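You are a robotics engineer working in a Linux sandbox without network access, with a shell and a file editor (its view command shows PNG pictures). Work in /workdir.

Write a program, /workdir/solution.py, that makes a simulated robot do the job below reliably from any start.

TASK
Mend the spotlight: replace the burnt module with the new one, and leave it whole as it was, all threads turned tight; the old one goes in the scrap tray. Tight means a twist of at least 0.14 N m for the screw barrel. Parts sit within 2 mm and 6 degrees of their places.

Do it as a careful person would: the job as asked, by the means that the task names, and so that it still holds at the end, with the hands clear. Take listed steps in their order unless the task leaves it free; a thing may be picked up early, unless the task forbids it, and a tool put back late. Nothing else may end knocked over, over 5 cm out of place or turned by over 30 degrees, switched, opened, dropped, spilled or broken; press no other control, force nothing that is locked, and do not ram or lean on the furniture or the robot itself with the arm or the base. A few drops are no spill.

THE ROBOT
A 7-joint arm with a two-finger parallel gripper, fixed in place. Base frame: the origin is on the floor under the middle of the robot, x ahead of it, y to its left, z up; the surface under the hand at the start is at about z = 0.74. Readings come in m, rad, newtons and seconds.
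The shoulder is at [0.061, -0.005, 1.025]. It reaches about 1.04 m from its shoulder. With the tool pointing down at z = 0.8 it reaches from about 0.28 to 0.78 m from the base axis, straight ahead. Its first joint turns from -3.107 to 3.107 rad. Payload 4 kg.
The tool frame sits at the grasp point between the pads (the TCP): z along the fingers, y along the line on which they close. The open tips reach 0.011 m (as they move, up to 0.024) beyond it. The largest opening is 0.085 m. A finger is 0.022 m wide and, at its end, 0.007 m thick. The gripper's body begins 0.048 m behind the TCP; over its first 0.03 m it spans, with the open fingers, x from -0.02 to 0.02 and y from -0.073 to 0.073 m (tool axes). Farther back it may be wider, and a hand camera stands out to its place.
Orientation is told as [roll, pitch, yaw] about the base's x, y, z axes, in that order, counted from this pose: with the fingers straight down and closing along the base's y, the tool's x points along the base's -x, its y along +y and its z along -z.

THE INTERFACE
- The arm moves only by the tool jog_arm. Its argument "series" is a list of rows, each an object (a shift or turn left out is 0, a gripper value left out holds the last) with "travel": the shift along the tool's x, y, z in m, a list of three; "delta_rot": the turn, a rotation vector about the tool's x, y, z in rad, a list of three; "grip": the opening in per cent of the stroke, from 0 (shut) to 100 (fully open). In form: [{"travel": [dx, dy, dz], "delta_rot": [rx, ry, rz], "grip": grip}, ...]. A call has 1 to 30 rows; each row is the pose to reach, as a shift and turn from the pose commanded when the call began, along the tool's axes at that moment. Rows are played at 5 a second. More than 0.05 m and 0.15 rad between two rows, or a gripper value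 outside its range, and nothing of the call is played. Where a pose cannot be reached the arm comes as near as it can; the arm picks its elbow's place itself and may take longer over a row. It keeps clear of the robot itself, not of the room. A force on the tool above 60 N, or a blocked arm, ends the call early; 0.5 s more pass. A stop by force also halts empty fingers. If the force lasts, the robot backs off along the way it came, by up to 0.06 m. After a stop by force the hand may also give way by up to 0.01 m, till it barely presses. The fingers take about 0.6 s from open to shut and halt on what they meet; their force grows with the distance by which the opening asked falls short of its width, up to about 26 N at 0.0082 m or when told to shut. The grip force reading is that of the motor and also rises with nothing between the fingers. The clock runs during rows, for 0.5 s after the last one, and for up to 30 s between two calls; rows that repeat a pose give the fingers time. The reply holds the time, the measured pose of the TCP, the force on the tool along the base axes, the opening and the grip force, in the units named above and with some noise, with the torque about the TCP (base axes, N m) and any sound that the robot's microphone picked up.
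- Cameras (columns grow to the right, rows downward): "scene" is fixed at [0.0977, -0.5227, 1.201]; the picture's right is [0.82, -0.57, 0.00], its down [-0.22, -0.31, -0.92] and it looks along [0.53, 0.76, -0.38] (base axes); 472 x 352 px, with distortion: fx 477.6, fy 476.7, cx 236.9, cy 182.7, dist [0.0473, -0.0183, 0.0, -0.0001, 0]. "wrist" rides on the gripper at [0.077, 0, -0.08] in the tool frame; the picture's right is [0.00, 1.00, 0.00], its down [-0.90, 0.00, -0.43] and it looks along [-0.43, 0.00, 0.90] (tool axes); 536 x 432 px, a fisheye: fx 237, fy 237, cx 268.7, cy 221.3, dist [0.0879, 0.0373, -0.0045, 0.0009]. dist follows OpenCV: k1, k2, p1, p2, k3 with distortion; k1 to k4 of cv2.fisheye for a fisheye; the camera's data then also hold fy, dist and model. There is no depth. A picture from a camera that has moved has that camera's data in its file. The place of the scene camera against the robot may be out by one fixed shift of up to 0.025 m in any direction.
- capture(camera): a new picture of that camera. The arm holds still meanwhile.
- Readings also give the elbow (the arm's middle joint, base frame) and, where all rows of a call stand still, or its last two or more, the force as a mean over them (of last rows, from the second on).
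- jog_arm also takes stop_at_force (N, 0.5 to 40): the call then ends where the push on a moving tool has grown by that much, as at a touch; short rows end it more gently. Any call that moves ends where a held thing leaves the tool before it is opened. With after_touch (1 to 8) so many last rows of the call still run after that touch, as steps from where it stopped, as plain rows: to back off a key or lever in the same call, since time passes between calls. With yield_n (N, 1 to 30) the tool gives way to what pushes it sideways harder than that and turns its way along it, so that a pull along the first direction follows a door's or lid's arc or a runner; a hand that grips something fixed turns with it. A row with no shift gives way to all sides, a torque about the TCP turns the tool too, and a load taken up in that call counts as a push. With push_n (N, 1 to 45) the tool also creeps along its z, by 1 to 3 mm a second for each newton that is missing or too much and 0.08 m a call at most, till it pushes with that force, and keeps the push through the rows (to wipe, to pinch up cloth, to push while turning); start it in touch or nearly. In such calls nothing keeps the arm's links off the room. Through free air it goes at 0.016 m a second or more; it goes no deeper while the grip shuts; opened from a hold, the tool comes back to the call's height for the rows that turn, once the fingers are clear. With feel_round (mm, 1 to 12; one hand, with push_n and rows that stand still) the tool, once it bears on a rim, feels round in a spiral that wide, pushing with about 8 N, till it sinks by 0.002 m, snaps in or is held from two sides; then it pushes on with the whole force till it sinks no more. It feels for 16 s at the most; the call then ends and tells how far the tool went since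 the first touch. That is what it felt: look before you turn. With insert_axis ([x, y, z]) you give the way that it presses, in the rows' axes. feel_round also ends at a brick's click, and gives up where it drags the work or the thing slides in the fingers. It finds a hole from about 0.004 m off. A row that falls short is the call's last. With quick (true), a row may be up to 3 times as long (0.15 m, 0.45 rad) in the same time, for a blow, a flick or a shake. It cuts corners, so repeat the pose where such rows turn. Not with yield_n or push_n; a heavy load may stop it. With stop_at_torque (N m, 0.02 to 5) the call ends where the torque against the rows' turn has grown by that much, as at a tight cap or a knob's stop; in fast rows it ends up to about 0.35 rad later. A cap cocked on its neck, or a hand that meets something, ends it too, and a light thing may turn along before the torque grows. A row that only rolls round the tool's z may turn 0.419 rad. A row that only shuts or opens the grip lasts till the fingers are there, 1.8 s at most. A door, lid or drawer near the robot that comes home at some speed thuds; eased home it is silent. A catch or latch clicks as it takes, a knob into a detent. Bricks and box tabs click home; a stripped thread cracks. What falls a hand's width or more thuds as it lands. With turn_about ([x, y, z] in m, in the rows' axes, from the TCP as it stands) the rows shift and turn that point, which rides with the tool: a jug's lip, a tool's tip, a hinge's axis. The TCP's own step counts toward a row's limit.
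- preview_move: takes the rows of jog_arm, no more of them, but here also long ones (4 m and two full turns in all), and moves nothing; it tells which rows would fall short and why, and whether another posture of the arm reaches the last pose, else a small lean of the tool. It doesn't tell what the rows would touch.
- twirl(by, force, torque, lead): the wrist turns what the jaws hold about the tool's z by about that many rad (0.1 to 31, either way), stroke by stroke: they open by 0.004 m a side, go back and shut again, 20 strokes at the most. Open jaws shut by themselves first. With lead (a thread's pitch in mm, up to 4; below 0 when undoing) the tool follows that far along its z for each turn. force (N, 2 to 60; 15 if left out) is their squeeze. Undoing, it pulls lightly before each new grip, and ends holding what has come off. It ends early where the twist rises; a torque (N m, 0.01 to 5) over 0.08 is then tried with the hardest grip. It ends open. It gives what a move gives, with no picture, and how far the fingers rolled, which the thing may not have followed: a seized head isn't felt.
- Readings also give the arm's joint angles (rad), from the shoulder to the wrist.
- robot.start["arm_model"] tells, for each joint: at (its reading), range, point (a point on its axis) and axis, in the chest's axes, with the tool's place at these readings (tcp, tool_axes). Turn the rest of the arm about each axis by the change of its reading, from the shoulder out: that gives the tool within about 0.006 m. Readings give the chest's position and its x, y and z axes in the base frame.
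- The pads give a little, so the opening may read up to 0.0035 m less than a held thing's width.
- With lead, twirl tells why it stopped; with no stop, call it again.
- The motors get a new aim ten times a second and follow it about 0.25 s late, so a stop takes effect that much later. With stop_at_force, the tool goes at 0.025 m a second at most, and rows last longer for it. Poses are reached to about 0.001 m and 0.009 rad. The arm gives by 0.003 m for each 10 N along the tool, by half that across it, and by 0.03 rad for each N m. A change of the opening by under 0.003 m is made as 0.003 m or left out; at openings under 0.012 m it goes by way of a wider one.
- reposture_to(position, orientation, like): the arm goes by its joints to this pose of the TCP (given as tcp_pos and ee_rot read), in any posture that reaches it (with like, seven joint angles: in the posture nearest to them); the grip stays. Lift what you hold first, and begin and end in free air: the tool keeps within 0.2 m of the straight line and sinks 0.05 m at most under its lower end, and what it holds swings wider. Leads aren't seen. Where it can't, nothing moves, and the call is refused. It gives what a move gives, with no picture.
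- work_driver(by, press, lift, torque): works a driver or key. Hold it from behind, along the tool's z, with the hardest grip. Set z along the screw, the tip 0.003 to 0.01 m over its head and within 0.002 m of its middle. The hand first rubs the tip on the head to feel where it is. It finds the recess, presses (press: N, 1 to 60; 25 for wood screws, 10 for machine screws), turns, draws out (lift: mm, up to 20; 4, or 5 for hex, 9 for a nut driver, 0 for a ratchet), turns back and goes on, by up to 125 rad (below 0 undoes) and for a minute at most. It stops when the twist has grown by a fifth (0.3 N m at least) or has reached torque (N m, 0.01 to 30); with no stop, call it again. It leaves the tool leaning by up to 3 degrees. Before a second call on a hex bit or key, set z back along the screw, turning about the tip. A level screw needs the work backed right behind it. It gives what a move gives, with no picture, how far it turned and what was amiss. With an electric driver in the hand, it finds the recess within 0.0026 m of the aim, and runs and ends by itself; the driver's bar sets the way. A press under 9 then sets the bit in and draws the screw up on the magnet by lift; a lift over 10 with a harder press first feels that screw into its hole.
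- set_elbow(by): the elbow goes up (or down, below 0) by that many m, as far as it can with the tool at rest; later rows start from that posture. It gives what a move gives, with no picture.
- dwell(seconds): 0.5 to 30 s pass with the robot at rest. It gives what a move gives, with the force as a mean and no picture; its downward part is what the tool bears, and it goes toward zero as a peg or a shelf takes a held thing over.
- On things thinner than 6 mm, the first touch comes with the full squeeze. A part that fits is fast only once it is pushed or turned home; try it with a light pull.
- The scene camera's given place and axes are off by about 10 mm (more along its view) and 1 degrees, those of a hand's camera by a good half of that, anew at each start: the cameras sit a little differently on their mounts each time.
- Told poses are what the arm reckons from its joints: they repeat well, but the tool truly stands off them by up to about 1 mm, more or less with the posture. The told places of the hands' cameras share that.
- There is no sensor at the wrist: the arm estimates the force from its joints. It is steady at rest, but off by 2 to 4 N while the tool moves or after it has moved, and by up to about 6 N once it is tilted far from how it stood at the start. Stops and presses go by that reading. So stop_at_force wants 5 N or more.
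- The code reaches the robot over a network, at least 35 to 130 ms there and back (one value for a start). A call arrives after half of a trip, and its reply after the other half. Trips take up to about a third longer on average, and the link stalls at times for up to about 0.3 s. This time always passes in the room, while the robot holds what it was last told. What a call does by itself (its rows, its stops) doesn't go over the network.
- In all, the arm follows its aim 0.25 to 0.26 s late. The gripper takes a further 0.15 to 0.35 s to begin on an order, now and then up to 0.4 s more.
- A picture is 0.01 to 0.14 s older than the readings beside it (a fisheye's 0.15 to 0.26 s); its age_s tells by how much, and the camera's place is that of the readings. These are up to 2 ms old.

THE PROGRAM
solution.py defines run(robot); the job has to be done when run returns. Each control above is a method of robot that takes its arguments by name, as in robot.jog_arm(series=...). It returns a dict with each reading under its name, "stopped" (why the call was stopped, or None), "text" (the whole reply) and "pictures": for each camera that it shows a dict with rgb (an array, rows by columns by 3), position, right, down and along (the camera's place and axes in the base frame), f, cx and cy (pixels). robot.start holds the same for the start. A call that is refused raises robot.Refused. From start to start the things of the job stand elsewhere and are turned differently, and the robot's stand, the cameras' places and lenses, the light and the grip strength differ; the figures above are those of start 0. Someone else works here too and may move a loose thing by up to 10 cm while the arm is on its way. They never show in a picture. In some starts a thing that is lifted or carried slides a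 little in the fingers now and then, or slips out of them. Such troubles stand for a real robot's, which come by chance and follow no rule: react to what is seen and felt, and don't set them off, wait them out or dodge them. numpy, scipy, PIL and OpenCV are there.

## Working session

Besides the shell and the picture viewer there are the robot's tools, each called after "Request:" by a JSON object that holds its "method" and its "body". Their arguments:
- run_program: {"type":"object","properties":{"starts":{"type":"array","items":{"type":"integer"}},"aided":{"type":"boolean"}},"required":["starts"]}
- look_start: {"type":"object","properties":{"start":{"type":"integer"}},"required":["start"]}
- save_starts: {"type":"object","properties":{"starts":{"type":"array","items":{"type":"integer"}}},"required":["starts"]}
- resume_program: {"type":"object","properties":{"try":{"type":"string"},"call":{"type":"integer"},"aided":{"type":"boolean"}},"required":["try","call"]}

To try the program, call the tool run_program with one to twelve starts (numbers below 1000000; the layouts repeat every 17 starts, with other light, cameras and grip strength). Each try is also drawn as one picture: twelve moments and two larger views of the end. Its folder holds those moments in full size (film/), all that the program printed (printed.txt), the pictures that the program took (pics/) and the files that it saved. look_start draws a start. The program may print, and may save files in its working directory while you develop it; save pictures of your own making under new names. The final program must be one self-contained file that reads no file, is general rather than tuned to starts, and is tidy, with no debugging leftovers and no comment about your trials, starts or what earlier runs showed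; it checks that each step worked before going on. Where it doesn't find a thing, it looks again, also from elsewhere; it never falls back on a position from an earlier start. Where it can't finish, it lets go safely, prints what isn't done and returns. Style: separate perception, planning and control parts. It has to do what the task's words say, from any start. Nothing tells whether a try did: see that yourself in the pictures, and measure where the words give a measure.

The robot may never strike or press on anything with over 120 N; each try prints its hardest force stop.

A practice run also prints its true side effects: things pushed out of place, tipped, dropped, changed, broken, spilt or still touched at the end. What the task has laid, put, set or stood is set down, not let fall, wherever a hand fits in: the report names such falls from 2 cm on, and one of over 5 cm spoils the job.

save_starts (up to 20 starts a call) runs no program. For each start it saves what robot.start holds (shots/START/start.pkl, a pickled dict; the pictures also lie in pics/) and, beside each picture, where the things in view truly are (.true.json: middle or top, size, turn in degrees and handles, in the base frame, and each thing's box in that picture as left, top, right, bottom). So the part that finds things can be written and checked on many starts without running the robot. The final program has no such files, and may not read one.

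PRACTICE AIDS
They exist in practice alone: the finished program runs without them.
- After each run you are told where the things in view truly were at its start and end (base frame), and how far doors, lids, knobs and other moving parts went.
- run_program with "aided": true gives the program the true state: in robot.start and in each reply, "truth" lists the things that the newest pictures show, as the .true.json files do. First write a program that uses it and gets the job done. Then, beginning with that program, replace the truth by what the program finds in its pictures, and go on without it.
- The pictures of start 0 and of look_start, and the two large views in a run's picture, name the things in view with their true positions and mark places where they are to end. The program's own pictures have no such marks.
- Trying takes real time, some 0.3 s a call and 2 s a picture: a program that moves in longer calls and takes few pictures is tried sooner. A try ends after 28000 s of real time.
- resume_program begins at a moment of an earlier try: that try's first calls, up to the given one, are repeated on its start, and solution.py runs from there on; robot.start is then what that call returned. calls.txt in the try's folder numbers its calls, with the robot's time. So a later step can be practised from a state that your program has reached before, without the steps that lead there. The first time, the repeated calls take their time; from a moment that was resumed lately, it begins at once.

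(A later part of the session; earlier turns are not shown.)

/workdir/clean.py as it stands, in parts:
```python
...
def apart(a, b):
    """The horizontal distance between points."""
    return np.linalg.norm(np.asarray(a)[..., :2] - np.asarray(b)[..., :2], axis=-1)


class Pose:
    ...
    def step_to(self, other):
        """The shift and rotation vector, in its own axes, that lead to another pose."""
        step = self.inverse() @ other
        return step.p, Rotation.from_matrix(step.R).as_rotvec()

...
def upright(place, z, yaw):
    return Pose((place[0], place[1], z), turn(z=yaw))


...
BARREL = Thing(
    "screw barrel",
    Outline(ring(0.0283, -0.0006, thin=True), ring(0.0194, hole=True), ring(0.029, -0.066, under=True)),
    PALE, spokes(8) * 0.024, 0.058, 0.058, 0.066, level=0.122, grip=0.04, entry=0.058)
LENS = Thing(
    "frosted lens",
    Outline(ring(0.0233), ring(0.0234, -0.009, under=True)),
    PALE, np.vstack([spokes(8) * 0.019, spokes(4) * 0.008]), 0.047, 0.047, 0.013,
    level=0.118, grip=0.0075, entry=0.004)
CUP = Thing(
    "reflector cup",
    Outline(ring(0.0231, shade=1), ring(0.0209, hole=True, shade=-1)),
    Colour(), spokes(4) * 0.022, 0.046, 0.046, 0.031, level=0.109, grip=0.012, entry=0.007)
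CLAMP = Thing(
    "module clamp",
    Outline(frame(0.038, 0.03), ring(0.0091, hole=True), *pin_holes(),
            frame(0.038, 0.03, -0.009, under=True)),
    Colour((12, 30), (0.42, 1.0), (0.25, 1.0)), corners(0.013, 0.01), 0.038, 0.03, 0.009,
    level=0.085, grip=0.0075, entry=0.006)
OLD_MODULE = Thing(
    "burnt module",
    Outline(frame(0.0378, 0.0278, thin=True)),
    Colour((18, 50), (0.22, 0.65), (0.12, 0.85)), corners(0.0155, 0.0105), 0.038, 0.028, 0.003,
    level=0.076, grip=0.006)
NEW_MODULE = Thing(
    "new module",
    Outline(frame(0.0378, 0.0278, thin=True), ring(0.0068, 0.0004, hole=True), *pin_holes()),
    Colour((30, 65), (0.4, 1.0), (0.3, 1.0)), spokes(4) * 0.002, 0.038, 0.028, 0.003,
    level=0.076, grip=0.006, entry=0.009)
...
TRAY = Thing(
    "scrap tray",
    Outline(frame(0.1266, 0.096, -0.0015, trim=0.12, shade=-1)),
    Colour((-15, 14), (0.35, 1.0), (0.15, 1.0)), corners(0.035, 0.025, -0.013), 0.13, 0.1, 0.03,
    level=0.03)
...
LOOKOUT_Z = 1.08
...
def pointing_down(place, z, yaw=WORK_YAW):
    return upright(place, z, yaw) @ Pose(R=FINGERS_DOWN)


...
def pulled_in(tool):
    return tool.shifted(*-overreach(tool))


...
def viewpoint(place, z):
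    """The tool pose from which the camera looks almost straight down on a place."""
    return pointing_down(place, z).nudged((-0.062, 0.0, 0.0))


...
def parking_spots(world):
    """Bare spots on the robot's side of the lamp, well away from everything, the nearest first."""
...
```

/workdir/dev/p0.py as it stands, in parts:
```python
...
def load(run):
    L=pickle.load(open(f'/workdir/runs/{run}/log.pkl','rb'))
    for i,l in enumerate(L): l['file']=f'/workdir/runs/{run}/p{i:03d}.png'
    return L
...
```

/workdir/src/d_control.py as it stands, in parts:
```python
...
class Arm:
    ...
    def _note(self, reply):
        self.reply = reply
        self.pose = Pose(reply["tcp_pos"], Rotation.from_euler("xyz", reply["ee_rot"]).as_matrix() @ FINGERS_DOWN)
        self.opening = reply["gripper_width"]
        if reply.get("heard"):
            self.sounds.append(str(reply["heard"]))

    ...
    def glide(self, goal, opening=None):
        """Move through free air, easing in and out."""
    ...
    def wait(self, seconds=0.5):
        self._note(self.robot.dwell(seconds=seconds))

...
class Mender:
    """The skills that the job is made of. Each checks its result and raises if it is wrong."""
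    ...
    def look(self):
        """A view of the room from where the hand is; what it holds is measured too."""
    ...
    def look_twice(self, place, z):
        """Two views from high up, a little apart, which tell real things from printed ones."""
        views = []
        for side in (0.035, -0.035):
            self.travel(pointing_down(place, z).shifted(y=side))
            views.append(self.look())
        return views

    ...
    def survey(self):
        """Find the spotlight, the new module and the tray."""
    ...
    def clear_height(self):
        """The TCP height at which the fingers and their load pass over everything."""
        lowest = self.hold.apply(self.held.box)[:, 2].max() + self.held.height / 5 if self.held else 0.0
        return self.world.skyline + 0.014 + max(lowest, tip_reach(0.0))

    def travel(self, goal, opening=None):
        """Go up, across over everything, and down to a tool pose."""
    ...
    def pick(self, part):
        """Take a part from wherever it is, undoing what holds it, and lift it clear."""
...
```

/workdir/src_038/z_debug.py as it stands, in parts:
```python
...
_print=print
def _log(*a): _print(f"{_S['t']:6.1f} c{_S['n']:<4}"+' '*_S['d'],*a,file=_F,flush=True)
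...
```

```bash
cd /workdir && head -c 29000 src/d_control.py
```

```text
# =================================================================================================
# Control
# =================================================================================================

TOUCH = 6.0             # the force that ends a careful move
STROKE = 3.0            # one turn of the wrist in tightening
TIGHT = 0.25            # the twist that has to be felt at the end, well over the 0.14 N m asked for
TIGHTENING_GRIP = 22.0
ATTEMPTS = 5


class Mishap(Exception):
    """A step went wrong in a way that may be put right."""


class Blocked(Mishap):
    """A part has to be moved aside first."""

    def __init__(self, part):
        super().__init__(f"the {part.name} is in the way")
        self.part = part


class Failure(Exception):
    """The job can't go on."""


class Arm:
    """Moves to poses in the base frame, and keeps the latest readings."""

    def __init__(self, robot):
        self.robot = robot
        self.sounds = []
        self._note(robot.start)
        self.aim = self.pose

    def _note(self, reply):
        self.reply = reply
        self.pose = Pose(reply["tcp_pos"], Rotation.from_euler("xyz", reply["ee_rot"]).as_matrix() @ FINGERS_DOWN)
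        self.opening = reply["gripper_width"]
        if reply.get("heard"):
            self.sounds.append(str(reply["heard"]))

    def heard(self, sound):
        return any(sound in entry for entry in self.sounds)

    def _play(self, poses, opening=None, **stops):
        """Run through poses, five a second; tell whether the last one was reached."""
        rows = []
        for pose in poses:
            shift, rotation = self.aim.step_to(pose)
            rows.append({"travel": shift.round(7).tolist(), "delta_rot": rotation.round(7).tolist()})
            if opening is not None:
                rows[-1]["grip"] = float(np.clip(100 * opening / FULLY_OPEN, 0, 100))
        self._note(self.robot.jog_arm(series=rows, **stops))
        arrived = not self.reply["stopped"] and "out of reach" not in self.reply["text"]
        self.aim = poses[-1] if arrived else self.pose
        return arrived

    def _follow(self, goal, shares, **options):
        start = self.aim
        shift, rotation = start.step_to(goal)
        poses = [start.nudged(shift * share, rotation * share) for share in shares]
        return all(self._play(poses[i:i + 28], **options) for i in range(0, len(poses), 28))

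    def unfold(self, goal):
        """Take up an elbow-up posture with the fingers down."""
        bearing = np.arctan2(goal.p[1], goal.p[0] - SHOULDER[0])
        posture = [bearing, 0.4, 0.0, 1.3, 0.0, 1.45, np.pi - bearing + goal.yaw]
        self._note(self.robot.reposture_to(position=goal.p.tolist(), orientation=[0.0, 0.0, float(goal.yaw)],
                                           like=[float(angle) for angle in posture]))
        self.aim = self.pose

    def glide(self, goal, opening=None):
        """Move through free air, easing in and out."""
        goal = pulled_in(goal)
        shift, rotation = self.aim.step_to(goal)
        count = 2 + int(max(np.linalg.norm(shift) / 0.028, np.linalg.norm(rotation) / 0.09))
        shares = (1 - np.cos(np.pi * np.arange(1, count + 1) / count)) / 2
        if not self._follow(goal, [*shares, 1.0], opening=opening):
            raise Mishap("the arm was stopped on its way")
        shift, rotation = self.aim.step_to(self.pose)
        if np.linalg.norm(shift) < 0.004:
            self.aim = self.aim.nudged(shift / 4, rotation / 4)

    def creep(self, goal, speed, force=None, turn_speed=0.1):
        """Move slowly, until the push grows by the force if one is given; tell whether it got there."""
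        shift, rotation = self.aim.step_to(goal)
        count = 1 + int(5 * max(np.linalg.norm(shift) / speed, np.linalg.norm(rotation) / turn_speed))
        stops = {"stop_at_force": force} if force else {}
        return self._follow(pulled_in(goal), np.arange(1, count + 1) / count, **stops)

    def roll_to(self, roll, speed, lead=0.0):
        """Turn about the tool's own z, advancing by the lead for each radian; tell how far it turned."""
        start = wrist_roll(self.aim)
        count = 1 + int(5 * abs(roll - start) / speed)
        self._play([self.aim.nudged((0.0, 0.0, lead * angle), (0.0, 0.0, angle))
                    for angle in (roll - start) * np.arange(1, count + 1) / count])
        return wrist_roll(self.aim) - start

    def grip(self, opening):
        self._play([self.aim], opening)

    def wait(self, seconds=0.5):
        self._note(self.robot.dwell(seconds=seconds))

    def twist(self):
        """The torque about the vertical, as a mean at rest."""
        first = self.reply["torque"][2]
        self.wait()
        return (first + self.reply["torque"][2]) / 2


class Mender:
    """The skills that the job is made of. Each checks its result and raises if it is wrong."""

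    def __init__(self, robot):
        self.arm, self.eye, self.world = Arm(robot), Eye(robot), World()
        self.held = None        # the part in the hand
        self.hold = None        # its pose in the tool frame
        self.slides = 0         # how often it has been seen to slide

    # ----- looking

    def look(self):
        """A view of the room from where the hand is; what it holds is measured too."""
        picture = self.eye.picture(self.arm.pose)
        if not self.held:
            return self.eye.view(picture, self.arm.opening)
        if self.arm.opening < self.held.span(self.hold) - 0.006:
            raise Mishap(f"the {self.held.name} has left the fingers")
        match, slid = self.eye.find_in_hand(picture, self.held, self.hold)
        if slid and match.support > DIMLY_SEEN:
            self.slides += np.linalg.norm(match.pose.p - self.hold.p) > 0.0005
            self.hold = match.pose
        return self.eye.view(picture, self.arm.opening, [self.hold.apply(self.held.box)])

    def look_twice(self, place, z):
        """Two views from high up, a little apart, which tell real things from printed ones."""
        views = []
        for side in (0.035, -0.035):
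            self.travel(pointing_down(place, z).shifted(y=side))
            views.append(self.look())
        return views

    def calibrate(self):
        self.arm.unfold(pointing_down(LOOKOUTS[0], LOOKOUT_Z))
        self.arm.grip(FULLY_OPEN)
        for place in LOOKOUTS:
            if self.eye.calibrate([view.picture for view in self.look_twice(place, LOOKOUT_Z)]):
                return
        raise Failure("the fingers can't be made out in the wrist camera")

    def survey(self):
        """Find the spotlight, the new module and the tray."""
        world = self.world
        self.calibrate()
        levels = {BARREL: BARREL.level, NEW_MODULE: STAND_LEVEL, TRAY: TRAY.level}
        best = dict.fromkeys(levels, RECOGNISED)
        for place in LOOKOUTS:
            doubtful = [thing for thing in levels if best[thing] < BEYOND_DOUBT]
            if not doubtful:
                break
            views = self.look_twice(place, LOOKOUT_Z)
            world.overviews += views
            for thing in doubtful:
                near = upright(place, world.bench + levels[thing], WORK_YAW)
                match = search_level(thing, views, near, 0.45)
                if match.support > best[thing]:
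                    best[thing], world.places[thing] = match.support, match.pose.at_height(near.z)
        missing = [thing.name for thing in levels if thing not in world.places]
        if missing:
            raise Failure("there is no " + " and no ".join(missing) + " in sight")
        world.lamp = world.places[BARREL].shifted(z=BODY.level - BARREL.level)
        world.stand = world.places[NEW_MODULE]
        views = self.look_twice(world.lamp.p[:2] - (0.16, 0.0), world.bench + 0.22)
        self.eye.calibrate([view.picture for view in views])
        world.overviews = views + world.overviews

    def sightings(self, thing):
        """Guesses of where a thing is: where it was last, then wherever it shows from high up."""
        world = self.world
        last = world.places.get(thing) or world.seat(thing)
        yield last
        near = pulled_in(pointing_down(last.p, LOOKOUT_Z)).p
        for place, z in [(near, world.bench + 0.22)] + [(place, LOOKOUT_Z) for place in LOOKOUTS]:
            views = self.look_twice(place, z)
            for top in world.resting_heights(thing):
                match = search_level(thing, views, last.at_height(top), 0.3, taken=world.taken(thing))
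                if match.support > RECOGNISED:
                    yield match.pose.at_height(top)
            if thing is not TRAY and apart(last.p, world.lamp.p) < 0.04:
                yield from (world.seat(thing).shifted(z=rise) for rise in (0.0, 0.0045, 0.009))

    def sight(self, thing, guess):
        """Look straight down on a thing near a guessed pose: its pose or None, and the view."""
        for _ in range(3):
            self.travel(viewpoint(guess.p, max(self.clear_height(), guess.z + 0.04)))
            view = self.look()
            match = search_level(thing, [view], guess, 0.02, ON_LEVEL)
            if match.support < RECOGNISED:
                break
            if apart(match.pose.p, guess.p) < 0.012:
                return match.pose, view
            guess = match.pose
        return None, view

    def notice_moves(self, view):
        """Bring the places of the parked parts up to date, in case someone has moved one."""
        world = self.world
        for part in world.parked:
            last = world.places[part]
            match = search_level(part, [view], last, 0.12, ON_LEVEL, world.taken(part))
            if match.support > BEYOND_DOUBT and apart(match.pose.p, last.p) > 0.01:
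                world.places[part] = match.pose

    def locate(self, part):
        """Measure a part from above and from where it is about to be gripped.

        Where the second view is unclear, two sightings from above that agree will do.
        """
        earlier = None
        for guess in self.sightings(part):
            pose, above = self.sight(part, guess)
            if not pose:
                continue
            self.world.places[part] = pose
            self.notice_moves(above)
            grasp = plan_grip(self.world, part, pose)
            if not grasp:
                continue
            other = part_in_the_way(self.world, grasp)
            if other:
                raise Blocked(other)
            self.travel(grasp.tool.at_height(pose.z + 0.036), grasp.opening)
            match = fit(part, [above, self.look()], pose, UPRIGHT, reaches=(6.0, 4.0, 2.5, 1.5, 1.5))
            if match.support > RECOGNISED:
                return self.world.note(part, match.pose)
            if earlier and np.linalg.norm(pose.p - earlier.p) < 0.0015:
                return self.world.note(part, pose)
            earlier = pose
        raise Failure(f"the {part.name} is nowhere in sight and in reach")

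    def spot(self, thing):
        """Measure a thing from above, wherever it has got to; None if it doesn't show."""
        return next(filter(None, (self.sight(thing, guess)[0] for guess in self.sightings(thing))), None)

    def locate_tray(self):
        pose = self.spot(TRAY)
        if not pose:
            raise Failure("the scrap tray is nowhere in sight")
        return self.world.note(TRAY, pose)

    def locate_seat(self, part):
        """Where a part belongs, measured on what it has to go onto."""
        world = self.world
        guide = world.stack[-1] if part.is_round else BODY
        pose = self.spot(guide)
        if not pose or abs(pose.z - world.seat(guide).z) > 0.003:
            raise Mishap(f"the {guide.name} doesn't show where it belongs")
        moved = apart(pose.p, world.lamp.p) > 0.004
        if moved or guide is BODY:
            world.lamp = pose.at_height(world.lamp.z)
        earlier = world.lamp if moved or part in (NEW_MODULE, BARREL) else world.places[world.stack[-1]]
        level = part.level + (THREAD_LENGTH if part is BARREL else 0.0)
        return upright((pose.p + earlier.p) / 2, world.bench + level, world.lamp.yaw)

    # ----- carrying

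    def clear_height(self):
        """The TCP height at which the fingers and their load pass over everything."""
        lowest = self.hold.apply(self.held.box)[:, 2].max() + self.held.height / 5 if self.held else 0.0
        return self.world.skyline + 0.014 + max(lowest, tip_reach(0.0))

    def travel(self, goal, opening=None):
        """Go up, across over everything, and down to a tool pose."""
        arm = self.arm
        if arm.aim.z < max(self.clear_height(), goal.z) - 0.004:
            arm.glide(arm.aim.at_height(max(self.clear_height(), goal.z)))
        over = goal.at_height(max(self.clear_height(), goal.z))
        arm.glide(over, opening)
        if goal.z < over.z - 1e-6 and not arm.creep(goal, 0.025, force=10.0):
            raise Mishap("the hand met something on its way down")

    def take_hold(self, part):
        """Find a part and shut the fingers on it."""
        arm, world = self.arm, self.world
        pose = self.locate(part)
        grasp = plan_grip(world, part, pose)
        if not grasp:
            raise Failure(f"the {part.name} is out of reach")
        over = grasp.tool.at_height(pose.z + 0.03)
        if np.linalg.norm(arm.aim.step_to(over)[1]) < 0.1:
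            arm.glide(over)
        else:
            self.travel(over, grasp.opening)
        if not arm.creep(grasp.tool, 0.025, force=8.0) and arm.pose.z > grasp.tool.z + 0.004:
            raise Mishap(f"the fingers met something on their way to the {part.name}")
        return pose

    def shut_on(self, part, pose):
        """Shut the fingers on a part that stands between them, and measure how it is held."""
        self.arm.grip(0.0)
        picture = self.eye.picture(self.arm.pose)
        expected = squared_by_pads(part, picture.tool.inverse() @ pose)
        if abs(self.arm.opening - part.span(expected)) > 0.004:
            raise Mishap(f"the fingers didn't shut on the {part.name}")
        match, _ = self.eye.find_in_hand(picture, part, expected)
        self.held = part
        self.hold = match.pose if match.support > DIMLY_SEEN else expected

    def pick(self, part):
        """Take a part from wherever it is, undoing what holds it, and lift it clear."""
        arm, world = self.arm, self.world
        pose = self.take_hold(part)
        fastened = world.on_lamp(pose) and part in (BARREL, CLAMP)
        if fastened and part is BARREL:
            pose = self.unscrew(pose)
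        self.shut_on(part, pose)
        if fastened and part is CLAMP:
            self.unsnap()
        start, before = arm.aim, fastened and self.look()
        arm.creep(start.shifted(z=0.012), 0.015)
        if fastened and body_rise(before, self.look(), world.lamp) > 0.0045:
            arm.creep(start, 0.01, force=10.0)
            self.let_go()
            raise Mishap(f"the {part.name} is still fast on the body")
        if part in world.stack:
            world.stack.remove(part)
        del world.places[part]
        for _ in range(3):
            arm.glide(arm.aim.at_height(max(arm.aim.z, self.clear_height())))
            self.look()
            if arm.aim.z > self.clear_height() - 0.004:
                break

    def line_up(self, goal, height):
        """Bring the held part to rest at a height over a pose, however it sits in the fingers."""
        self.travel((goal @ self.hold.inverse()).shifted(z=height + self.held.height / 5))
        for _ in range(4):
            slides = self.slides
            view = self.look()
            if self.slides == slides:
                return view
            self.arm.glide((goal @ self.hold.inverse()).shifted(z=height + self.held.height / 5))
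        raise Mishap(f"the {self.held.name} keeps sliding in the fingers")

    def lower(self, goal, beyond=0.006):
        """Lower the held part until it bears; tell how far over the goal it then is."""
        tool = goal @ self.hold.inverse()
        if self.arm.aim.z < tool.z + 0.02 or self.arm.creep(tool.shifted(z=0.008), 0.025, force=8.0):
            self.arm.creep(tool.shifted(z=-beyond), 0.0075, force=TOUCH)
        self.look()
        height = (self.arm.pose @ self.hold).z - goal.z
        if height < 0.0012 - beyond:
            raise Mishap(f"nothing bears the {self.held.name}")
        return height

    def let_go(self):
        """Open the fingers round the held part; tell where it was left."""
        part, pose = self.held, self.arm.pose @ self.hold
        self.held = None
        self.world.places[part] = pose
        self.arm.grip(part.span(self.hold) + JAW_PLAY)
        return pose

    def confirm(self, part, pose, tolerance):
        """Draw the fingers off a part, and check in a picture that it stands upright near a pose."""
        self.arm.glide(self.arm.aim.at_height(pose.z + 0.036))
        match = search_level(part, [self.look()], pose, 0.008, ON_LEVEL)
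        if match.support < RECOGNISED or np.linalg.norm(match.pose.p - pose.p) > tolerance:
            raise Mishap(f"the {part.name} doesn't sit where it was put")
        self.world.places[part] = match.pose

    # ----- putting down

    def park(self):
        """Stand the held part on a bare spot of the bench."""
        part, world = self.held, self.world
        refused = []
        for spot in parking_spots(world):
            if len(refused) > 8 or any(apart(spot, other) < 0.05 for other in refused):
                continue
            goal = plan_setting(world, part, self.hold, upright(spot, world.bench + part.height, WORK_YAW), ANY_SPIN)
            self.travel(viewpoint(spot, self.clear_height()))
            above = self.look()
            self.notice_moves(above)
            if goal and world.is_roomy(spot) and above.is_bare(spot, 0.05):
                break
            refused.append(spot)
        else:
            raise Failure(f"there is no bare spot for the {part.name}")
        self.line_up(goal, 0.012)
        if self.lower(goal) > 0.003 and self.lower(goal) > 0.003:
            raise Mishap(f"something is under the {part.name}")
        self.confirm(part, self.let_go(), 0.005)

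    def scrap(self):
        """Lay the held old module in the tray."""
        for _ in range(ATTEMPTS):
            tray = self.locate_tray()
            goal = plan_scrapping(self.world, self.hold)
            if not goal:
                raise Failure("the scrap tray is out of reach")
            match = fit(TRAY, [self.line_up(goal, 0.045)], tray, ON_LEVEL)
            if match.support > RECOGNISED and apart(match.pose.p, tray.p) < 0.004:
                break
        else:
            raise Failure("the scrap tray doesn't stay where it was seen")
        if self.lower(goal) > 0.012 and self.lower(goal) > 0.012:
            raise Mishap("something is in the way in the scrap tray")
        self.let_go()
        if not self.is_scrapped():
            raise Mishap("the burnt module doesn't show in the scrap tray")

    def is_scrapped(self):
        tray, z = self.locate_tray(), self.world.bench + TRAY_FLOOR + OLD_MODULE.height
        match = search_level(OLD_MODULE, [self.look()], tray.at_height(z), 0.06)
        inside = np.abs(tray.inverse().apply(match.pose.p)[:2]) < (TRAY.length / 2, TRAY.width / 2)
        return match.support > RECOGNISED and inside.all()

    def install(self):
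        """Put the held part in its place on the spotlight, and fasten it if it is the kind."""
        part, world = self.held, self.world
        seat = self.locate_seat(part)
        seat = plan_setting(world, part, self.hold, seat, ANY_SPIN if part.is_round else (0.0, np.pi))
        if not seat:
            raise Mishap(f"the {part.name} is held in a way that doesn't reach its place")
        self.arm.sounds.clear()
        misses = []
        while True:
            goal = seat.shifted(*likeliest_offset(misses))
            self.line_up(goal, part.entry + 0.007)
            if self.lower(goal, 0.004) < 0.003:
                break
            misses.append(self.arm.pose.apply(self.hold.p) - seat.p)
            if len(misses) > 15:
                raise Mishap(f"the {part.name} doesn't go into its place")
        if part is CLAMP:
            self.snap_home(seat)
        self.let_go()
        if part is BARREL:
            self.tighten()
        self.confirm(part, seat.at_height(world.bench + part.level), 0.002)
        first_top = world.bench_readings[BARREL] + BARREL.level
        if part is BARREL and all(self.locate(BARREL).z > first_top + 0.0015 for _ in range(3)):
            raise Mishap("the screw barrel stands higher than it did")
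        world.stack.append(part)

    # ----- the fastenings

    def unscrew(self, pose):
        """Turn the barrel up off its thread, with a whole turn to spare; tell where it then stands."""
        arm = self.arm
        start, left = arm.aim, THREAD_ANGLE + 2 * np.pi
        rest = min(wrist_roll(start), 2.4)
        for _ in range(14):
            arm.roll_to(rest + min(left, np.pi), 1.9)
            arm.grip(0.0)
            if abs(arm.opening - BARREL.width) > 0.004:
                raise Mishap("the fingers didn't shut on the screw barrel")
            left += arm.roll_to(rest, 1.2)
            arm.grip(BARREL.width + JAW_PLAY)
            if left < 0.05:
                arm.roll_to(rest, 1.9)
                arm.glide(start)
                return pose.at_height(self.world.bench + BARREL.level + THREAD_LENGTH)
        raise Mishap("the screw barrel doesn't turn")

    def unsnap(self):
        """Wiggle the held clamp until it pops off its pins; a straight pull would lift the lamp."""
        start = self.arm.aim
        self.arm.sounds.clear()
        for angle in (0.05, -0.05, 0.08, -0.08):
            self.arm.creep(start.nudged(rotation=(0.0, 0.0, angle)), 0.01)
            if self.arm.heard("pop"):
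                break
        self.arm.creep(start, 0.01)

    def snap_home(self, seat):
        """Press the held clamp down until it snaps onto its pins."""
        arm = self.arm
        resting = arm.aim.at_height(arm.pose.z)
        for depth in (0.013, 0.018, 0.023):
            if arm.heard("snap"):
                break
            arm.creep(resting.shifted(z=-depth), 0.01)
        snapped = arm.heard("snap")
        arm.sounds.clear()
        arm.creep(resting.at_height(arm.pose.z), 0.02)
        self.look()
        if arm.heard("pop") or not snapped and (arm.pose @ self.hold).z > seat.z + 0.0005:
            raise Mishap("the module clamp didn't snap home")

    def tighten(self):
        """Screw the barrel down until it stalls with a twist that is felt to be enough.

        The grip is light, so that the pads slip before the thread suffers; it grows only if they
        slip too soon. The torque reading drifts when the arm moves, so the twist is taken as its
        drop when the fingers open.
        """
        arm, world = self.arm, self.world
        start = pointing_down(world.lamp.p, world.seat(BARREL).z + 0.002 - BARREL.grip + tip_reach(BARREL.width))
        squeeze, wanted_force = 0.005, TIGHTENING_GRIP
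        left, twists = THREAD_ANGLE + 0.4, [0.0]
        for _ in range(22):
            arm.glide(start)
            arm.grip(BARREL.width - squeeze)
            left -= arm.roll_to(wrist_roll(start) + np.clip(left, 0.5, STROKE), 0.8, lead=0.0004)
            loaded, grip_force = arm.twist(), arm.reply["finger_force"]
            arm.grip(BARREL.width + JAW_PLAY)
            twists.append(loaded - arm.twist())
            arm.roll_to(wrist_roll(start), 1.9)
            if min(twists[-2:]) >= TIGHT:
                print(f"The screw barrel stalls at a twist of {np.mean(twists[-2:]):.2f} N m.")
                return
            if left < 0.1 and twists[-1] < TIGHT and np.mean(twists[-2:]) > TIGHT / 3:
                wanted_force += 4.0
            squeeze = np.clip(squeeze + (wanted_force - grip_force) * 0.00015, 0.004, 0.01)
        raise Mishap("the screw barrel doesn't come tight")

    # ----- whole steps

    def recover(self):
        """After a mishap: draw back, look round, and set down whatever is still in the hand."""
        arm = self.arm
        arm.wait(1.0)
        if self.held and arm.opening < self.held.span(self.hold) - 0.006:
            self.world.places[self.held] = upright(arm.pose.p, self.world.skyline + self.held.height, WORK_YAW)
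            self.held = None
        if not self.held:
            arm.grip(max(arm.opening + JAW_PLAY / 2, 0.04))
        self.travel(viewpoint(arm.aim.p, self.clear_height() + 0.06))
        self.notice_moves(self.look())
        if self.held:
            self.park()

    def move(self, part, put):
        """Pick a part up and put it somewhere, starting over after a mishap."""
        mishap = None
        for _ in range(ATTEMPTS):
            try:
                if isinstance(mishap, Blocked):
                    self.move(mishap.part, self.park)
                elif mishap:
                    self.recover()
                self.pick(part)
                put()
                return
            except Mishap as trouble:
                print(f"Trying again: {trouble}.")
                mishap = trouble
        raise Failure(f"the {part.name} couldn't be moved in {ATTEMPTS} attempts")

    def withdraw(self):
        """Take the hand up and away from the work."""
        self.arm.glide(self.arm.aim.at_height(max(self.arm.aim.z, self.clear_height() + 0.03)))
        self.arm.glide(pointing_down(LOOKOUTS[0], LOOKOUT_Z - 0.08))

    def finish(self):
        """Make sure that the burnt module is still in the tray, and leave the work."""
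        if not self.is_scrapped():
            self.move(OLD_MODULE, self.scrap)
        self.withdraw()

    def set_down(self):
        """Lower whatever is still held until it bears, and let go of it there."""
        if self.held:
            self.arm.creep(self.arm.aim.at_height(self.world.bench), 0.025, force=TOUCH)
            self.let_go()

    def give_up(self):
        """Leave things safe: nothing in the hand, and the hand clear."""
        for step in (self.recover, self.set_down, self.withdraw):
            try:
                step()
            except (Mishap, Failure, self.arm.robot.Refused) as trouble:
                print(f"While letting go: {trouble}.")


def run(robot):
    mender = Mender(robot)
    steps = [("find the spotlight, the new module and the scrap tray", mender.survey, ())]
    steps += [(f"take off the {part.name}", mender.move, (part, mender.park))
              for part in (BARREL, LENS, CUP, CLAMP)]
    steps += [("put the burnt module in the scrap tray", mender.move, (OLD_MODULE, mender.scrap))]
    steps += [(f"fit the {part.name}", mender.move, (part, mender.install))
              for part in (NEW_MODULE, CLAMP, CUP, LENS, BARREL)]
    steps += [("make the last check", mender.finish, ())]
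    for index, (_, step, arguments) in enumerate(steps):
        try:
            step(*arguments)
        except (Mishap, Failure, robot.Refused) as trouble:
            print(f"Stopping: {trouble}.")
            mender.give_up()
            print("Not done: " + "; ".join(name for name, _, _ in steps[index:]) + ".")
            return
    print("The spotlight is mended and tight, and the burnt module is in the scrap tray.")
```

```bash
cd /workdir && tail -c +29001 src/d_control.py; cat src/z_debug.py; cat build.sh; cat dev/f_slip.py
```

```text
# ---- development harness
import pickle as _pk, traceback as _tb, functools as _ft
np.set_printoptions(precision=4,suppress=True,linewidth=250)
_F=open('log.txt','w'); _S={'t':0,'n':0,'pic':-1,'d':0}; _P=[]
_print=print
def _log(*a): _print(f"{_S['t']:6.1f} c{_S['n']:<4}"+' '*_S['d'],*a,file=_F,flush=True)
def _fmt(x):
    if isinstance(x,Pose): return f"<{x.p[0]*1000:.1f} {x.p[1]*1000:.1f} {x.p[2]*1000:.1f} y{np.degrees(x.yaw):.1f} t{np.degrees(x.tilt):.1f}>"
    if isinstance(x,Match): return f"{x.support:.2f}{_fmt(x.pose)}"
    if isinstance(x,Grasp): return _fmt(x.tool)+f' o{x.opening*1000:.0f}'
    if isinstance(x,Thing): return x.name
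    if isinstance(x,View): return f"v{x.picture.n}"
    if isinstance(x,Picture): return f"p{x.n}"
    if isinstance(x,(list,tuple)): return '('+' '.join(_fmt(y) for y in x[:4])+')' if len(x)<5 else '(..)'
    if isinstance(x,float): return f"{x:.4f}"
    if isinstance(x,(Mender,Eye,Arm,World)): return ''
    if isinstance(x,np.ndarray) and x.size>6: return '[..]'
    if callable(x): return getattr(x,'__name__','f')
    return str(x)
def _wrap(f,enter=False,quiet=False):
    @_ft.wraps(f)
    def g(*a,**k):
        if enter: _log('>',f.__name__,*map(_fmt,a)); _S['d']+=1
        try: r=f(*a,**k)
        except (Mishap,Failure) as e:
            if not hasattr(e,'logged'): e.logged=1; _log('!! RAISE',f.__name__,e)
            raise
        finally: _S['d']-=enter
        if r is not None or not enter: _log('=',f.__name__,*([] if enter else map(_fmt,a)),'->',_fmt(r))
        return r
    return g
for _n in ('search_level','search_fallen','search_askew','plan_grip','plan_setting','plan_scrapping','body_rise'):
    if _n in globals(): globals()[_n]=_wrap(globals()[_n])
for _n,_f in list(vars(Mender).items()):
    if callable(_f) and _n not in('__init__','look','travel','clear_height','sightings'): setattr(Mender,_n,_wrap(_f,True))
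Eye.find_in_hand=_wrap(Eye.find_in_hand); Arm.twist=_wrap(Arm.twist)
_cal=Eye.calibrate
def _cal2(s,p):
    r=_cal(s,p); d=GIVEN_CAMERA.step_to(s.mount); _log('calibrate',r,d[0]*1000,np.degrees(d[1])); return r
Eye.calibrate=_cal2
_fit=fit
def fit(*a,**k):
    import sys
    r=_fit(*a,**k); fr=sys._getframe(1)
    while fr.f_code.co_name.startswith('<'): fr=fr.f_back
    if not fr.f_code.co_name.startswith(('search','find_in_hand')): _log('  fit',_fmt(a[0]),_fmt(a[1]),_fmt(a[2]),'->',_fmt(r))
    return r
_pic=Eye.picture
def _pic2(s,tool):
    p=_pic(s,tool); p.n=_S['pic']; _P[-1]['mount']=(s.mount.p,s.mount.R); return p
Eye.picture=_pic2
class _Robot:
    def __init__(s,r): s._r=r; s.start=r.start; s.Refused=r.Refused; s.last=r.start
    def __getattr__(s,name):
        def call(**k):
            r=getattr(s._r,name)(**k); _S['n']+=1
            if name=='capture':
                _S['pic']+=1; p=r['pictures'][k['camera']]; cv2.imwrite(f"p{_S['pic']:03d}.png",p['rgb'][:,:,::-1]); t=r.get('truth')
                _P.append({'cam':{a:b for a,b in p.items() if a!='rgb'},'last':{a:b for a,b in s.last.items() if a not in('pictures','truth')},'truth':t and {x['name']:x for x in (t['things'] if isinstance(t,dict) else t)}})
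            else:
                s.last=r; _S['t']=r['time']
                ex={a:b for a,b in k.items() if a!='series'}
                if ex or r['stopped'] or r.get('heard') or 'out of reach' in r['text'] or len(k.get('series',()))==1:
                    _log('   .',name,ex if name=='jog_arm' else '',np.array(r['tcp_pos'])*1000,r['ee_rot'],'F',r['force'],'T',r['torque'],'w',r['gripper_width'],r['finger_force'],'HEARD '+str(r['heard']) if r.get('heard') else '',(r['stopped'] or '')[:90],'OUT OF REACH'*('out of reach' in r['text']))
            return r
        return call
_run=run
def run(robot):
    try: _run(_Robot(robot))
    except Exception as e: _log('!! CRASH',_tb.format_exc()); _print('CRASH',repr(e)[:80])
    finally: _pk.dump(_P,open('log.pkl','wb'))
#!/bin/sh
cd /workdir; cat src/a_head.py src/b_perception.py src/c_planning.py src/d_control.py > clean.py
cp clean.py solution.py
[ "$1" = final ] || cat src/z_debug.py >> solution.py
[ -n "$2" ] && cat $2 >> solution.py
python3 -m py_compile solution.py && wc -l solution.py

import random as _rnd
_R=_rnd.SystemRandom(); _I={'n':0,'first':_R.randrange(9),'armed':None,'last':None}
_so=Mender.shut_on
def _so2(s,part,pose):
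    _so(s,part,pose); key=(part.name,len(s.world.stack)-(part in s.world.stack))
    if key!=_I['last']:
        _I['last']=key
        if _I['n']>=_I['first']: _I['armed']=(s,part)
        _I['n']+=1
Mender.shut_on=_so2
_gl=Arm.glide
def _gl2(a,goal,opening=None):
    if _I['armed']:
        s,part=_I['armed']; _I['armed']=None; h=min(_R.uniform(0.01,0.045),goal.z-a.aim.z); where='lamp' if s.world.on_lamp(a.aim) else 'bench'
        _gl(a,a.aim.shifted(z=h)); a._play([a.aim.shifted(z=0.01)],a.opening+0.005); a.grip(0.0); a.wait(1.0); _gl(a,goal.at_height(max(goal.z,a.aim.z)))
        r=a.robot._r.capture(camera='scene'); _S['n']+=1; t=r['truth']; t=t['things'] if isinstance(t,dict) else t
        t=[(x.get('centre'),x.get('yaw'),x.get('tilt')) for x in t if x['name']=={'new module':'module'}.get(part.name,part.name)]
        _log('!! SLIP',part.name,where,round(h+0.012,3),'at',a.aim.p,t,a.sounds[-2:]); return
    return _gl(a,goal,opening)
Arm.glide=_gl2
print=lambda *a: _log('PRINT',*a)
```

```bash
cd /workdir && ls runs | tail -20; ls runs/039_start205; cat runs/039_start205/printed.txt; sed -n 183,196p runs/039_start205/calls.txt | cut -c1-260; cat runs/039_start206/printed.txt; sed -n 106,118p runs/039_start206/calls.txt | cut -c1-260; cat dev/rl.py; ls dev; nproc
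```

```text
037_start177
037_start180
037_start185
038_start190
038_start191
038_start192
038_start193
038_start194
038_start195
038_start196
038_start197
038_start198
038_start199
038_start200
038_start201
039_start202
039_start203
039_start204
039_start205
039_start206
calls.txt
film
film.png
pics
printed.txt
solution.py
Trying again: the arm was stopped on its way.
Stopping: the new module is nowhere in sight and in reach.
Not done: fit the new module; fit the module clamp; fit the reflector cup; fit the frosted lens; fit the screw barrel; make the last check.
183 284.9 s jog_arm
184 286.6 s jog_arm
185 286.6 s capture
186 288.3 s jog_arm
187 289.9 s jog_arm
188 290.0 s capture
189 291.8 s jog_arm
190 293.4 s dwell
191 294.8 s jog_arm
192 296.4 s jog_arm
193 298.0 s jog_arm
194 298.1 s capture
195 300.1 s jog_arm
196 300.1 s capture
Trying again: the arm was stopped on its way.
Stopping: the reflector cup is nowhere in sight and in reach.
Not done: take off the reflector cup; take off the module clamp; put the burnt module in the scrap tray; fit the new module; fit the module clamp; fit the reflector cup; fit the frosted lens; fit the screw barrel; make the last check.
106 175.6 s jog_arm
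107 177.4 s jog_arm
108 177.5 s capture
109 179.1 s jog_arm
110 180.3 s jog_arm
111 180.4 s capture
112 183.4 s jog_arm
113 185.0 s dwell
114 186.5 s jog_arm
115 188.1 s jog_arm
116 189.7 s jog_arm
117 189.8 s capture
118 191.4 s jog_arm
"""Load views from the runs of the full program."""
import sys,glob,pickle,time,functools
exec(open('/workdir/src/a_head.py').read()+open('/workdir/src/b_perception.py').read()+open('/workdir/src/c_planning.py').read())
np.set_printoptions(precision=2,suppress=True,linewidth=200)
@functools.lru_cache(None)
def LOG(run): return pickle.load(open(f'/workdir/runs/{run}/log.pkl','rb'))
def getview(run,i,blind=True,mount=None):
    e=LOG(run)[i]; l=e['last']
    tool=Pose(l['tcp_pos'],Rotation.from_euler('xyz',l['ee_rot']).as_matrix()@FINGERS_DOWN)
    p=Picture(dict(e['cam'],rgb=cv2.imread(f'/workdir/runs/{run}/p{i:03d}.png')[:,:,::-1]),tool)
    eye=Eye(None); eye.mount=Pose(*(mount or LOG(run)[-1]['mount']))
    v=eye.view(p,l['gripper_width']) if blind else View(p,p.tool@eye.mount)
    v.eye=eye; v.truth=e['truth']; v.last=l
    return v
def overlay(view,thing,pose,S=3,half=100,dots=True):
    c=view.project(pose.apply(np.array([0,0,-thing.height/3]))).round().astype(int); x0,y0=np.clip(c-half,0,[536-2*half,432-2*half])
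    im=cv2.resize(view.picture.image[y0:y0+2*half,x0:x0+2*half,::-1].clip(0,255).astype(np.uint8),None,fx=S,fy=S,interpolation=cv2.INTER_CUBIC)
    o=thing.outline; f=view.facing(o,pose); u,n=view.trace(pose.apply(o.points[f]),o.tangents[f]@pose.R.T)
    if len(u) and dots:
      d,g=view.picture.nearest_edges(u,n,o.shades[f],1.5)
      for q,e,s,ok in zip(u,d,g,view.sees(u)&~look_up(view.picture.glare,u)): cv2.circle(im,tuple((((q-[x0,y0]+0.5)*S-0.5)*16).astype(int)),24,(255,0,0) if not ok else (0,255,0) if abs(e)<0.9 and s>3.5 else (0,0,255),-1,cv2.LINE_AA,4)
    return im
def tile(ims,cols,out='/workdir/v/a.png'):
    while len(ims)%cols: ims.append(ims[0]*0)
    cv2.imwrite(out,np.vstack([np.hstack(ims[i:i+cols]) for i in range(0,len(ims),cols)]))
def F(x):
    if isinstance(x,Match): return f"{x.support:.2f}"+F(x.pose)
    return f"<{x.p[0]*1000:.1f} {x.p[1]*1000:.1f} {x.p[2]*1000:.1f} y{np.degrees(x.yaw):.1f} t{np.degrees(x.tilt):.1f}>"
base.py
c1.py
c2.py
c3.py
c4.py
c5.py
c6.py
c7.py
e1.py
e2.py
e3.py
e4.py
ed.py
ev.py
f_block.py
f_lamp.py
f_slip.py
far_eval.py
fmounts.pkl
hand_eval.py
lib.py
mont.py
mounts.pkl
notice_eval.py
p0.py
rl.py
sight_eval.py
t1.py
t2.py
t3.py
t4.py
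t5.py
t6.py
t7.py
tw.py
u1.py
u2.py
u3.py
u4.py
u5.py
u6.py
x1.py
2
```

```bash
cd /workdir && python3 -c "
import pickle
L=pickle.load(open('runs/033_start163/log.pkl','rb'))
for e in L[::-1]:
    if e['truth'] and 'reflector cup' in e['truth']:
        for k,v in e['truth'].items(): print(v)
        break
"; grep -h SLIP runs/0*/log.txt | cut -c1-220; cat start0/pics/000_scene.true.json 2>/dev/null | head -50; ls shots | head
```

```text
{'name': 'module', 'centre': [0.593, 0.181, 0.814], 'size': [0.038, 0.028, 0.003], 'yaw': -91.0, 'tilt': 0, 'foot_top_z': [0.813, 0.816]}
{'name': 'reflector cup', 'centre': [0.406, 0.273, 0.756], 'size': [0.046, 0.046, 0.031], 'yaw': -67.0, 'tilt': 58, 'foot_top_z': [0.721, 0.79]}
{'name': 'frosted lens', 'centre': [0.477, 0.275, 0.746], 'size': [0.047, 0.047, 0.013], 'yaw': -89.0, 'tilt': 0, 'foot_top_z': [0.74, 0.753]}
{'name': 'module clamp', 'centre': [0.592, 0.18, 0.821], 'size': [0.038, 0.03, 0.009], 'yaw': -91.0, 'tilt': 0, 'foot_top_z': [0.816, 0.825]}
{'name': 'screw barrel', 'centre': [0.447, 0.155, 0.773], 'size': [0.058, 0.058, 0.066], 'yaw': -89.0, 'tilt': 0, 'foot_top_z': [0.74, 0.806]}
{'name': 'burnt module', 'centre': [0.552, -0.05, 0.745], 'size': [0.038, 0.028, 0.003], 'yaw': -90.0, 'tilt': 0, 'foot_top_z': [0.744, 0.747]}
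{'name': 'scrap tray', 'centre': [0.552, -0.05, 0.755], 'size': [0.13, 0.1, 0.03], 'yaw': -63.0, 'tilt': 0, 'foot_top_z': [0.74, 0.77]}
{'name': 'spotlight body', 'centre': [0.592, 0.18, 0.784], 'size': [0.062, 0.062, 0.076], 'yaw': -91.0, 'tilt': 0, 'foot_top_z': [0.746, 0.822]}
 329.6 c238    !! SLIP reflector cup bench 0.023 at [ 0.5322 -0.065   0.8869] [([0.503, -0.056, 0.756], -100.0, 58)] []
 322.0 c233    !! SLIP reflector cup bench 0.056 at [0.471  0.2473 0.885 ] [([0.549, 0.269, 0.763], -58.0, 158)] []
 314.3 c217    !! SLIP module clamp bench 0.047 at [0.4724 0.1461 0.8639] [([0.472, 0.147, 0.744], -97.0, 0)] []
 378.6 c269    !! SLIP reflector cup bench 0.023 at [ 0.5314 -0.0652  0.887 ] [([0.532, -0.066, 0.756], -89.0, 0)] []
 440.1 c319    !! SLIP frosted lens bench 0.024 at [0.5771 0.1751 0.8943] [([0.585, 0.176, 0.746], -86.0, 0)] []
 199.9 c129    !! SLIP reflector cup lamp 0.028 at [0.5925 0.1799 0.8962] [([0.592, 0.18, 0.834], -77.0, 0)] []
 259.5 c183    !! SLIP module clamp lamp 0.022 at [0.5928 0.1797 0.8736] [([0.587, 0.172, 0.82], -96.0, 0)] ['pop']
 315.5 c233    !! SLIP burnt module lamp 0.026 at [0.5922 0.1802 0.8706] [([0.592, 0.181, 0.814], -91.0, 0)] ['pop']
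 378.7 c287    !! SLIP new module bench 0.034 at [0.5529 0.3794 0.8605] [([0.524, 0.375, 0.747], -92.0, 21)] ['pop']
 448.7 c337    !! SLIP module clamp bench 0.049 at [0.4022 0.0507 0.862 ] [([0.401, 0.052, 0.744], -68.0, 0)] []
 510.3 c389    !! SLIP reflector cup bench 0.03 at [0.3725 0.2455 0.8857] [([0.406, 0.273, 0.756], -67.0, 58)] []
 330.3 c236    !! SLIP reflector cup bench 0.025 at [0.513  0.0364 0.8873] [([0.522, 0.036, 0.755], -89.0, 0)] []
 389.1 c286    !! SLIP frosted lens bench 0.024 at [0.5265 0.2766 0.8933] [([0.525, 0.274, 0.746], -89.0, 0)] []
 449.8 c335    !! SLIP screw barrel bench 0.025 at [0.4971 0.1563 0.9318] [([0.522, 0.157, 0.88], -78.0, 7)] []
 119.5 c66     !! SLIP screw barrel lamp 0.052 at [0.6424 0.1308 0.9284] [([0.642, 0.13, 0.834], -88.0, 0)] []
 264.1 c154    !! SLIP frosted lens lamp 0.021 at [0.6416 0.1318 0.9047] [([0.641, 0.13, 0.852], -134.0, 0)] []
 318.2 c197    !! SLIP reflector cup lamp 0.028 at [0.6429 0.1319 0.8978] [([0.641, 0.13, 0.834], -146.0, 0)] []
 380.9 c251    !! SLIP module clamp lamp 0.023 at [0.6418 0.1306 0.8742] [([0.638, 0.128, 0.824], -72.0, 11)] ['pop']
 287.5 c192    !! SLIP new module bench 0.032 at [0.652  0.3805 0.8605] [([0.652, 0.379, 0.759], -91.0, 0)] ['pop']
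 352.3 c244    !! SLIP module clamp bench 0.043 at [0.4578 0.2301 0.8631] [([0.458, 0.231, 0.744], -90.0, 0)] []
 418.8 c297    !! SLIP reflector cup bench 0.035 at [0.5784 0.0356 0.886 ] [([0.573, 0.063, 0.756], -93.0, 58)] []
 213.3 c140    !! SLIP module clamp lamp 0.023 at [0.7423 0.0801 0.8737] [([0.742, 0.08, 0.822], -92.0, 0)] ['pop']
 272.7 c190    !! SLIP burnt module lamp 0.027 at [0.7423 0.0801 0.8705] [([0.742, 0.08, 0.814], -89.0, 0)] []
 349.2 c249    !! SLIP new module bench 0.03 at [0.7021 0.2797 0.8607] [([0.702, 0.28, 0.759], -90.0, 0)] []
 412.4 c301    !! SLIP module clamp bench 0.022 at [0.5222 0.1441 0.8627] [([0.525, 0.148, 0.744], -91.0, 0)] []
 477.5 c354    !! SLIP reflector cup bench 0.026 at [ 0.5821 -0.0649  0.8862] [([0.617, -0.053, 0.756], -89.0, 58)] []
 219.7 c148    !! SLIP module clamp lamp 0.023 at [0.6919 0.2298 0.8735] [([0.691, 0.23, 0.822], -89.0, 0)] ['pop']
 276.9 c198    !! SLIP burnt module lamp 0.027 at [0.6927 0.2298 0.8709] [([0.692, 0.23, 0.814], -89.0, 0)] []
 340.3 c252    !! SLIP new module bench 0.037 at [0.6466 0.4238 0.861 ] [([0.651, 0.43, 0.759], -91.0, 0)] []
 401.6 c304    !! SLIP module clamp bench 0.055 at [0.4425 0.3095 0.8627] [([0.445, 0.311, 0.744], -90.0, 0)] []
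 464.9 c357    !! SLIP reflector cup bench 0.055 at [0.4709 0.1751 0.8864] [([0.515, 0.219, 0.756], 1.0, 180)] []
 368.0 c260    !! SLIP frosted lens bench 0.047 at [0.5778 0.2756 0.8943] [([0.578, 0.276, 0.746], -88.0, 0)] []
 428.6 c309    !! SLIP screw barrel bench 0.04 at [0.5472 0.1554 0.9318] [([0.547, 0.154, 0.773], -87.0, 0)] []
0
1
10
11
12
13
14
15
16
2
```

View /workdir/runs/039_start206/film.png

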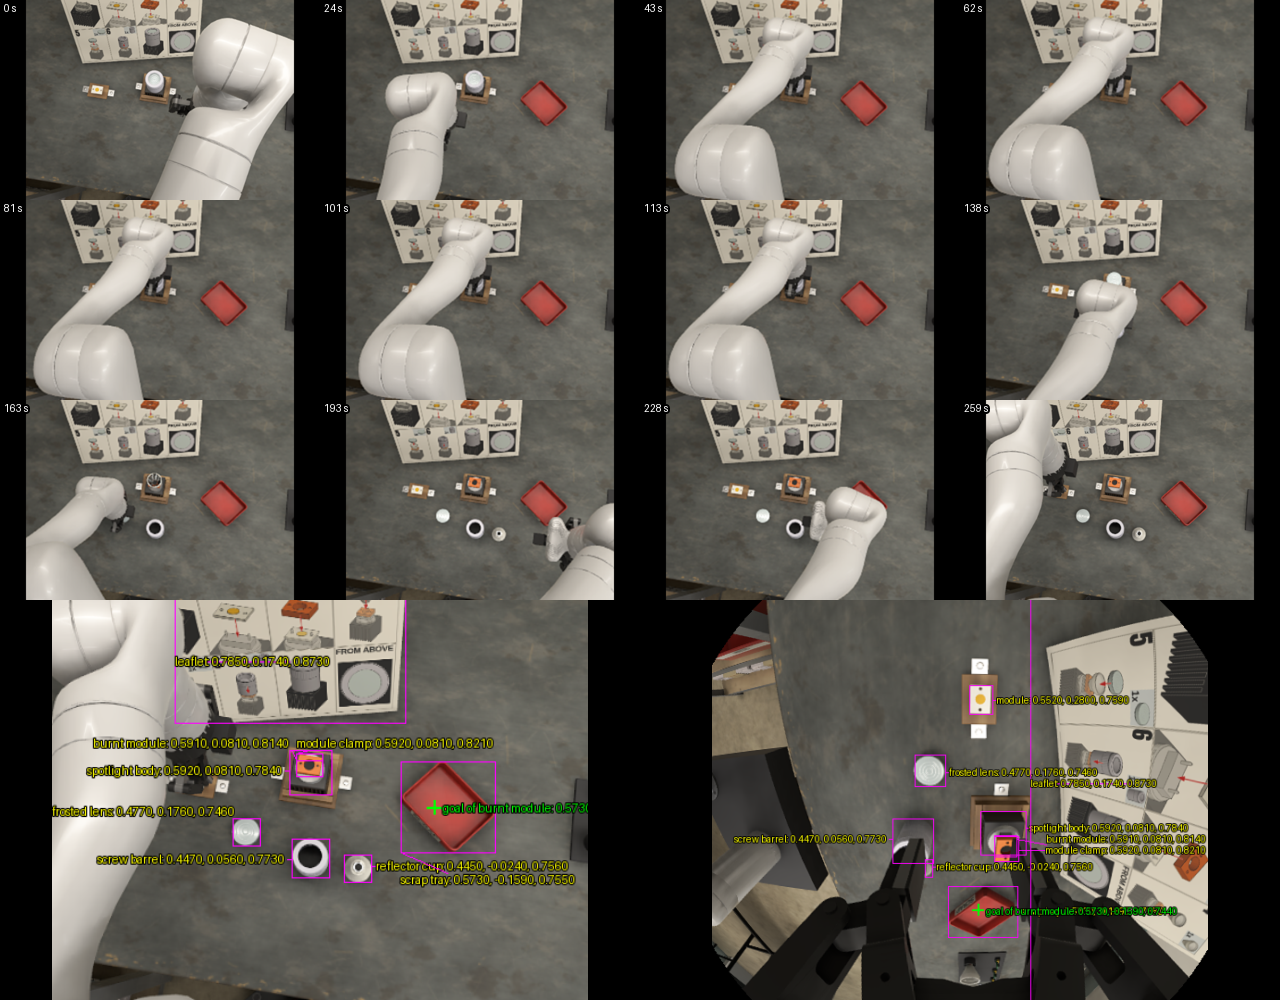

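```bash
cd /workdir && cat > dev/f_drop.py <<'EOF'

import random as _rnd
_R=_rnd.SystemRandom()
def _truth(a,part):
    for cam in ('wrist','scene'):
        r=a.robot._r.capture(camera=cam); _S['n']+=1; t=r['truth']; t=t['things'] if isinstance(t,dict) else t
        t=[x for x in t if x['name']=={'new module':'module'}.get(part.name,part.name)]
        if t: return t[0]
def _run(robot):
    m=Mender(robot); a,w=m.arm,m.world
    m.survey()
    for part in (BARREL,LENS,CUP,CLAMP,OLD_MODULE,NEW_MODULE):
        m.pick(part)
        target={OLD_MODULE:w.places[TRAY].p,NEW_MODULE:w.lamp.p}.get(part)
        if target is None: target=next(parking_spots(w))
        goal=pulled_in(viewpoint(target,m.clear_height()))
        start=a.aim; sh,ro=start.step_to(goal)
        count=2+int(np.linalg.norm(sh)/0.028); shares=(1-np.cos(np.pi*np.arange(1,count+1)/count))/2
        pitch=_R.choice([0,_R.uniform(-0.35,0.35)])
        k=_R.randrange(count+1); shares=[0,0,0,0,*shares,1,1]
        rows=[{'travel':(sh*s).tolist(),'delta_rot':(ro*s+np.array([0,pitch*min(1,(i+1)/4),0])).tolist(),'grip':0.0 if i<k+2 else float(100*(a.opening+0.006)/0.085)} for i,s in enumerate(shares)]
        a._note(robot.jog_arm(series=rows)); a.aim=a.pose; m.held=None; a.wait(1.5)
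        a.glide(viewpoint((start.p+goal.p)/2,1.0),0.085)
        t=_truth(a,part)
        _log('!! DROP',part.name,'pitch',round(pitch,2),'k',k,count,t and (t['centre'],t['yaw'],t['tilt']),'lamp',w.lamp.p[:2])
        _print(part.name,round(pitch,2),t and (t['centre'][2],t['tilt']))
        if not t: continue
        c=np.array(t['centre'])
        if apart(c,w.lamp.p)<0.03 and c[2]>0.81 and part is not NEW_MODULE:
            m.look_twice(c,w.bench+0.24); return
        w.places[part]=upright(c,t['foot_top_z'][1],0)
        if t['tilt']>3:
            _log('!! PICS',part.name,_S['pic']+1)
            m.look_twice(pulled_in(pointing_down(c,LOOKOUT_Z)).p,w.bench+0.22)
            m.travel(viewpoint(c,m.clear_height())); m.look()
            m.travel(pointing_down(c,m.clear_height())); m.look()
EOF
./build.sh dev dev/f_drop.py
```

```text
1472 solution.py
```

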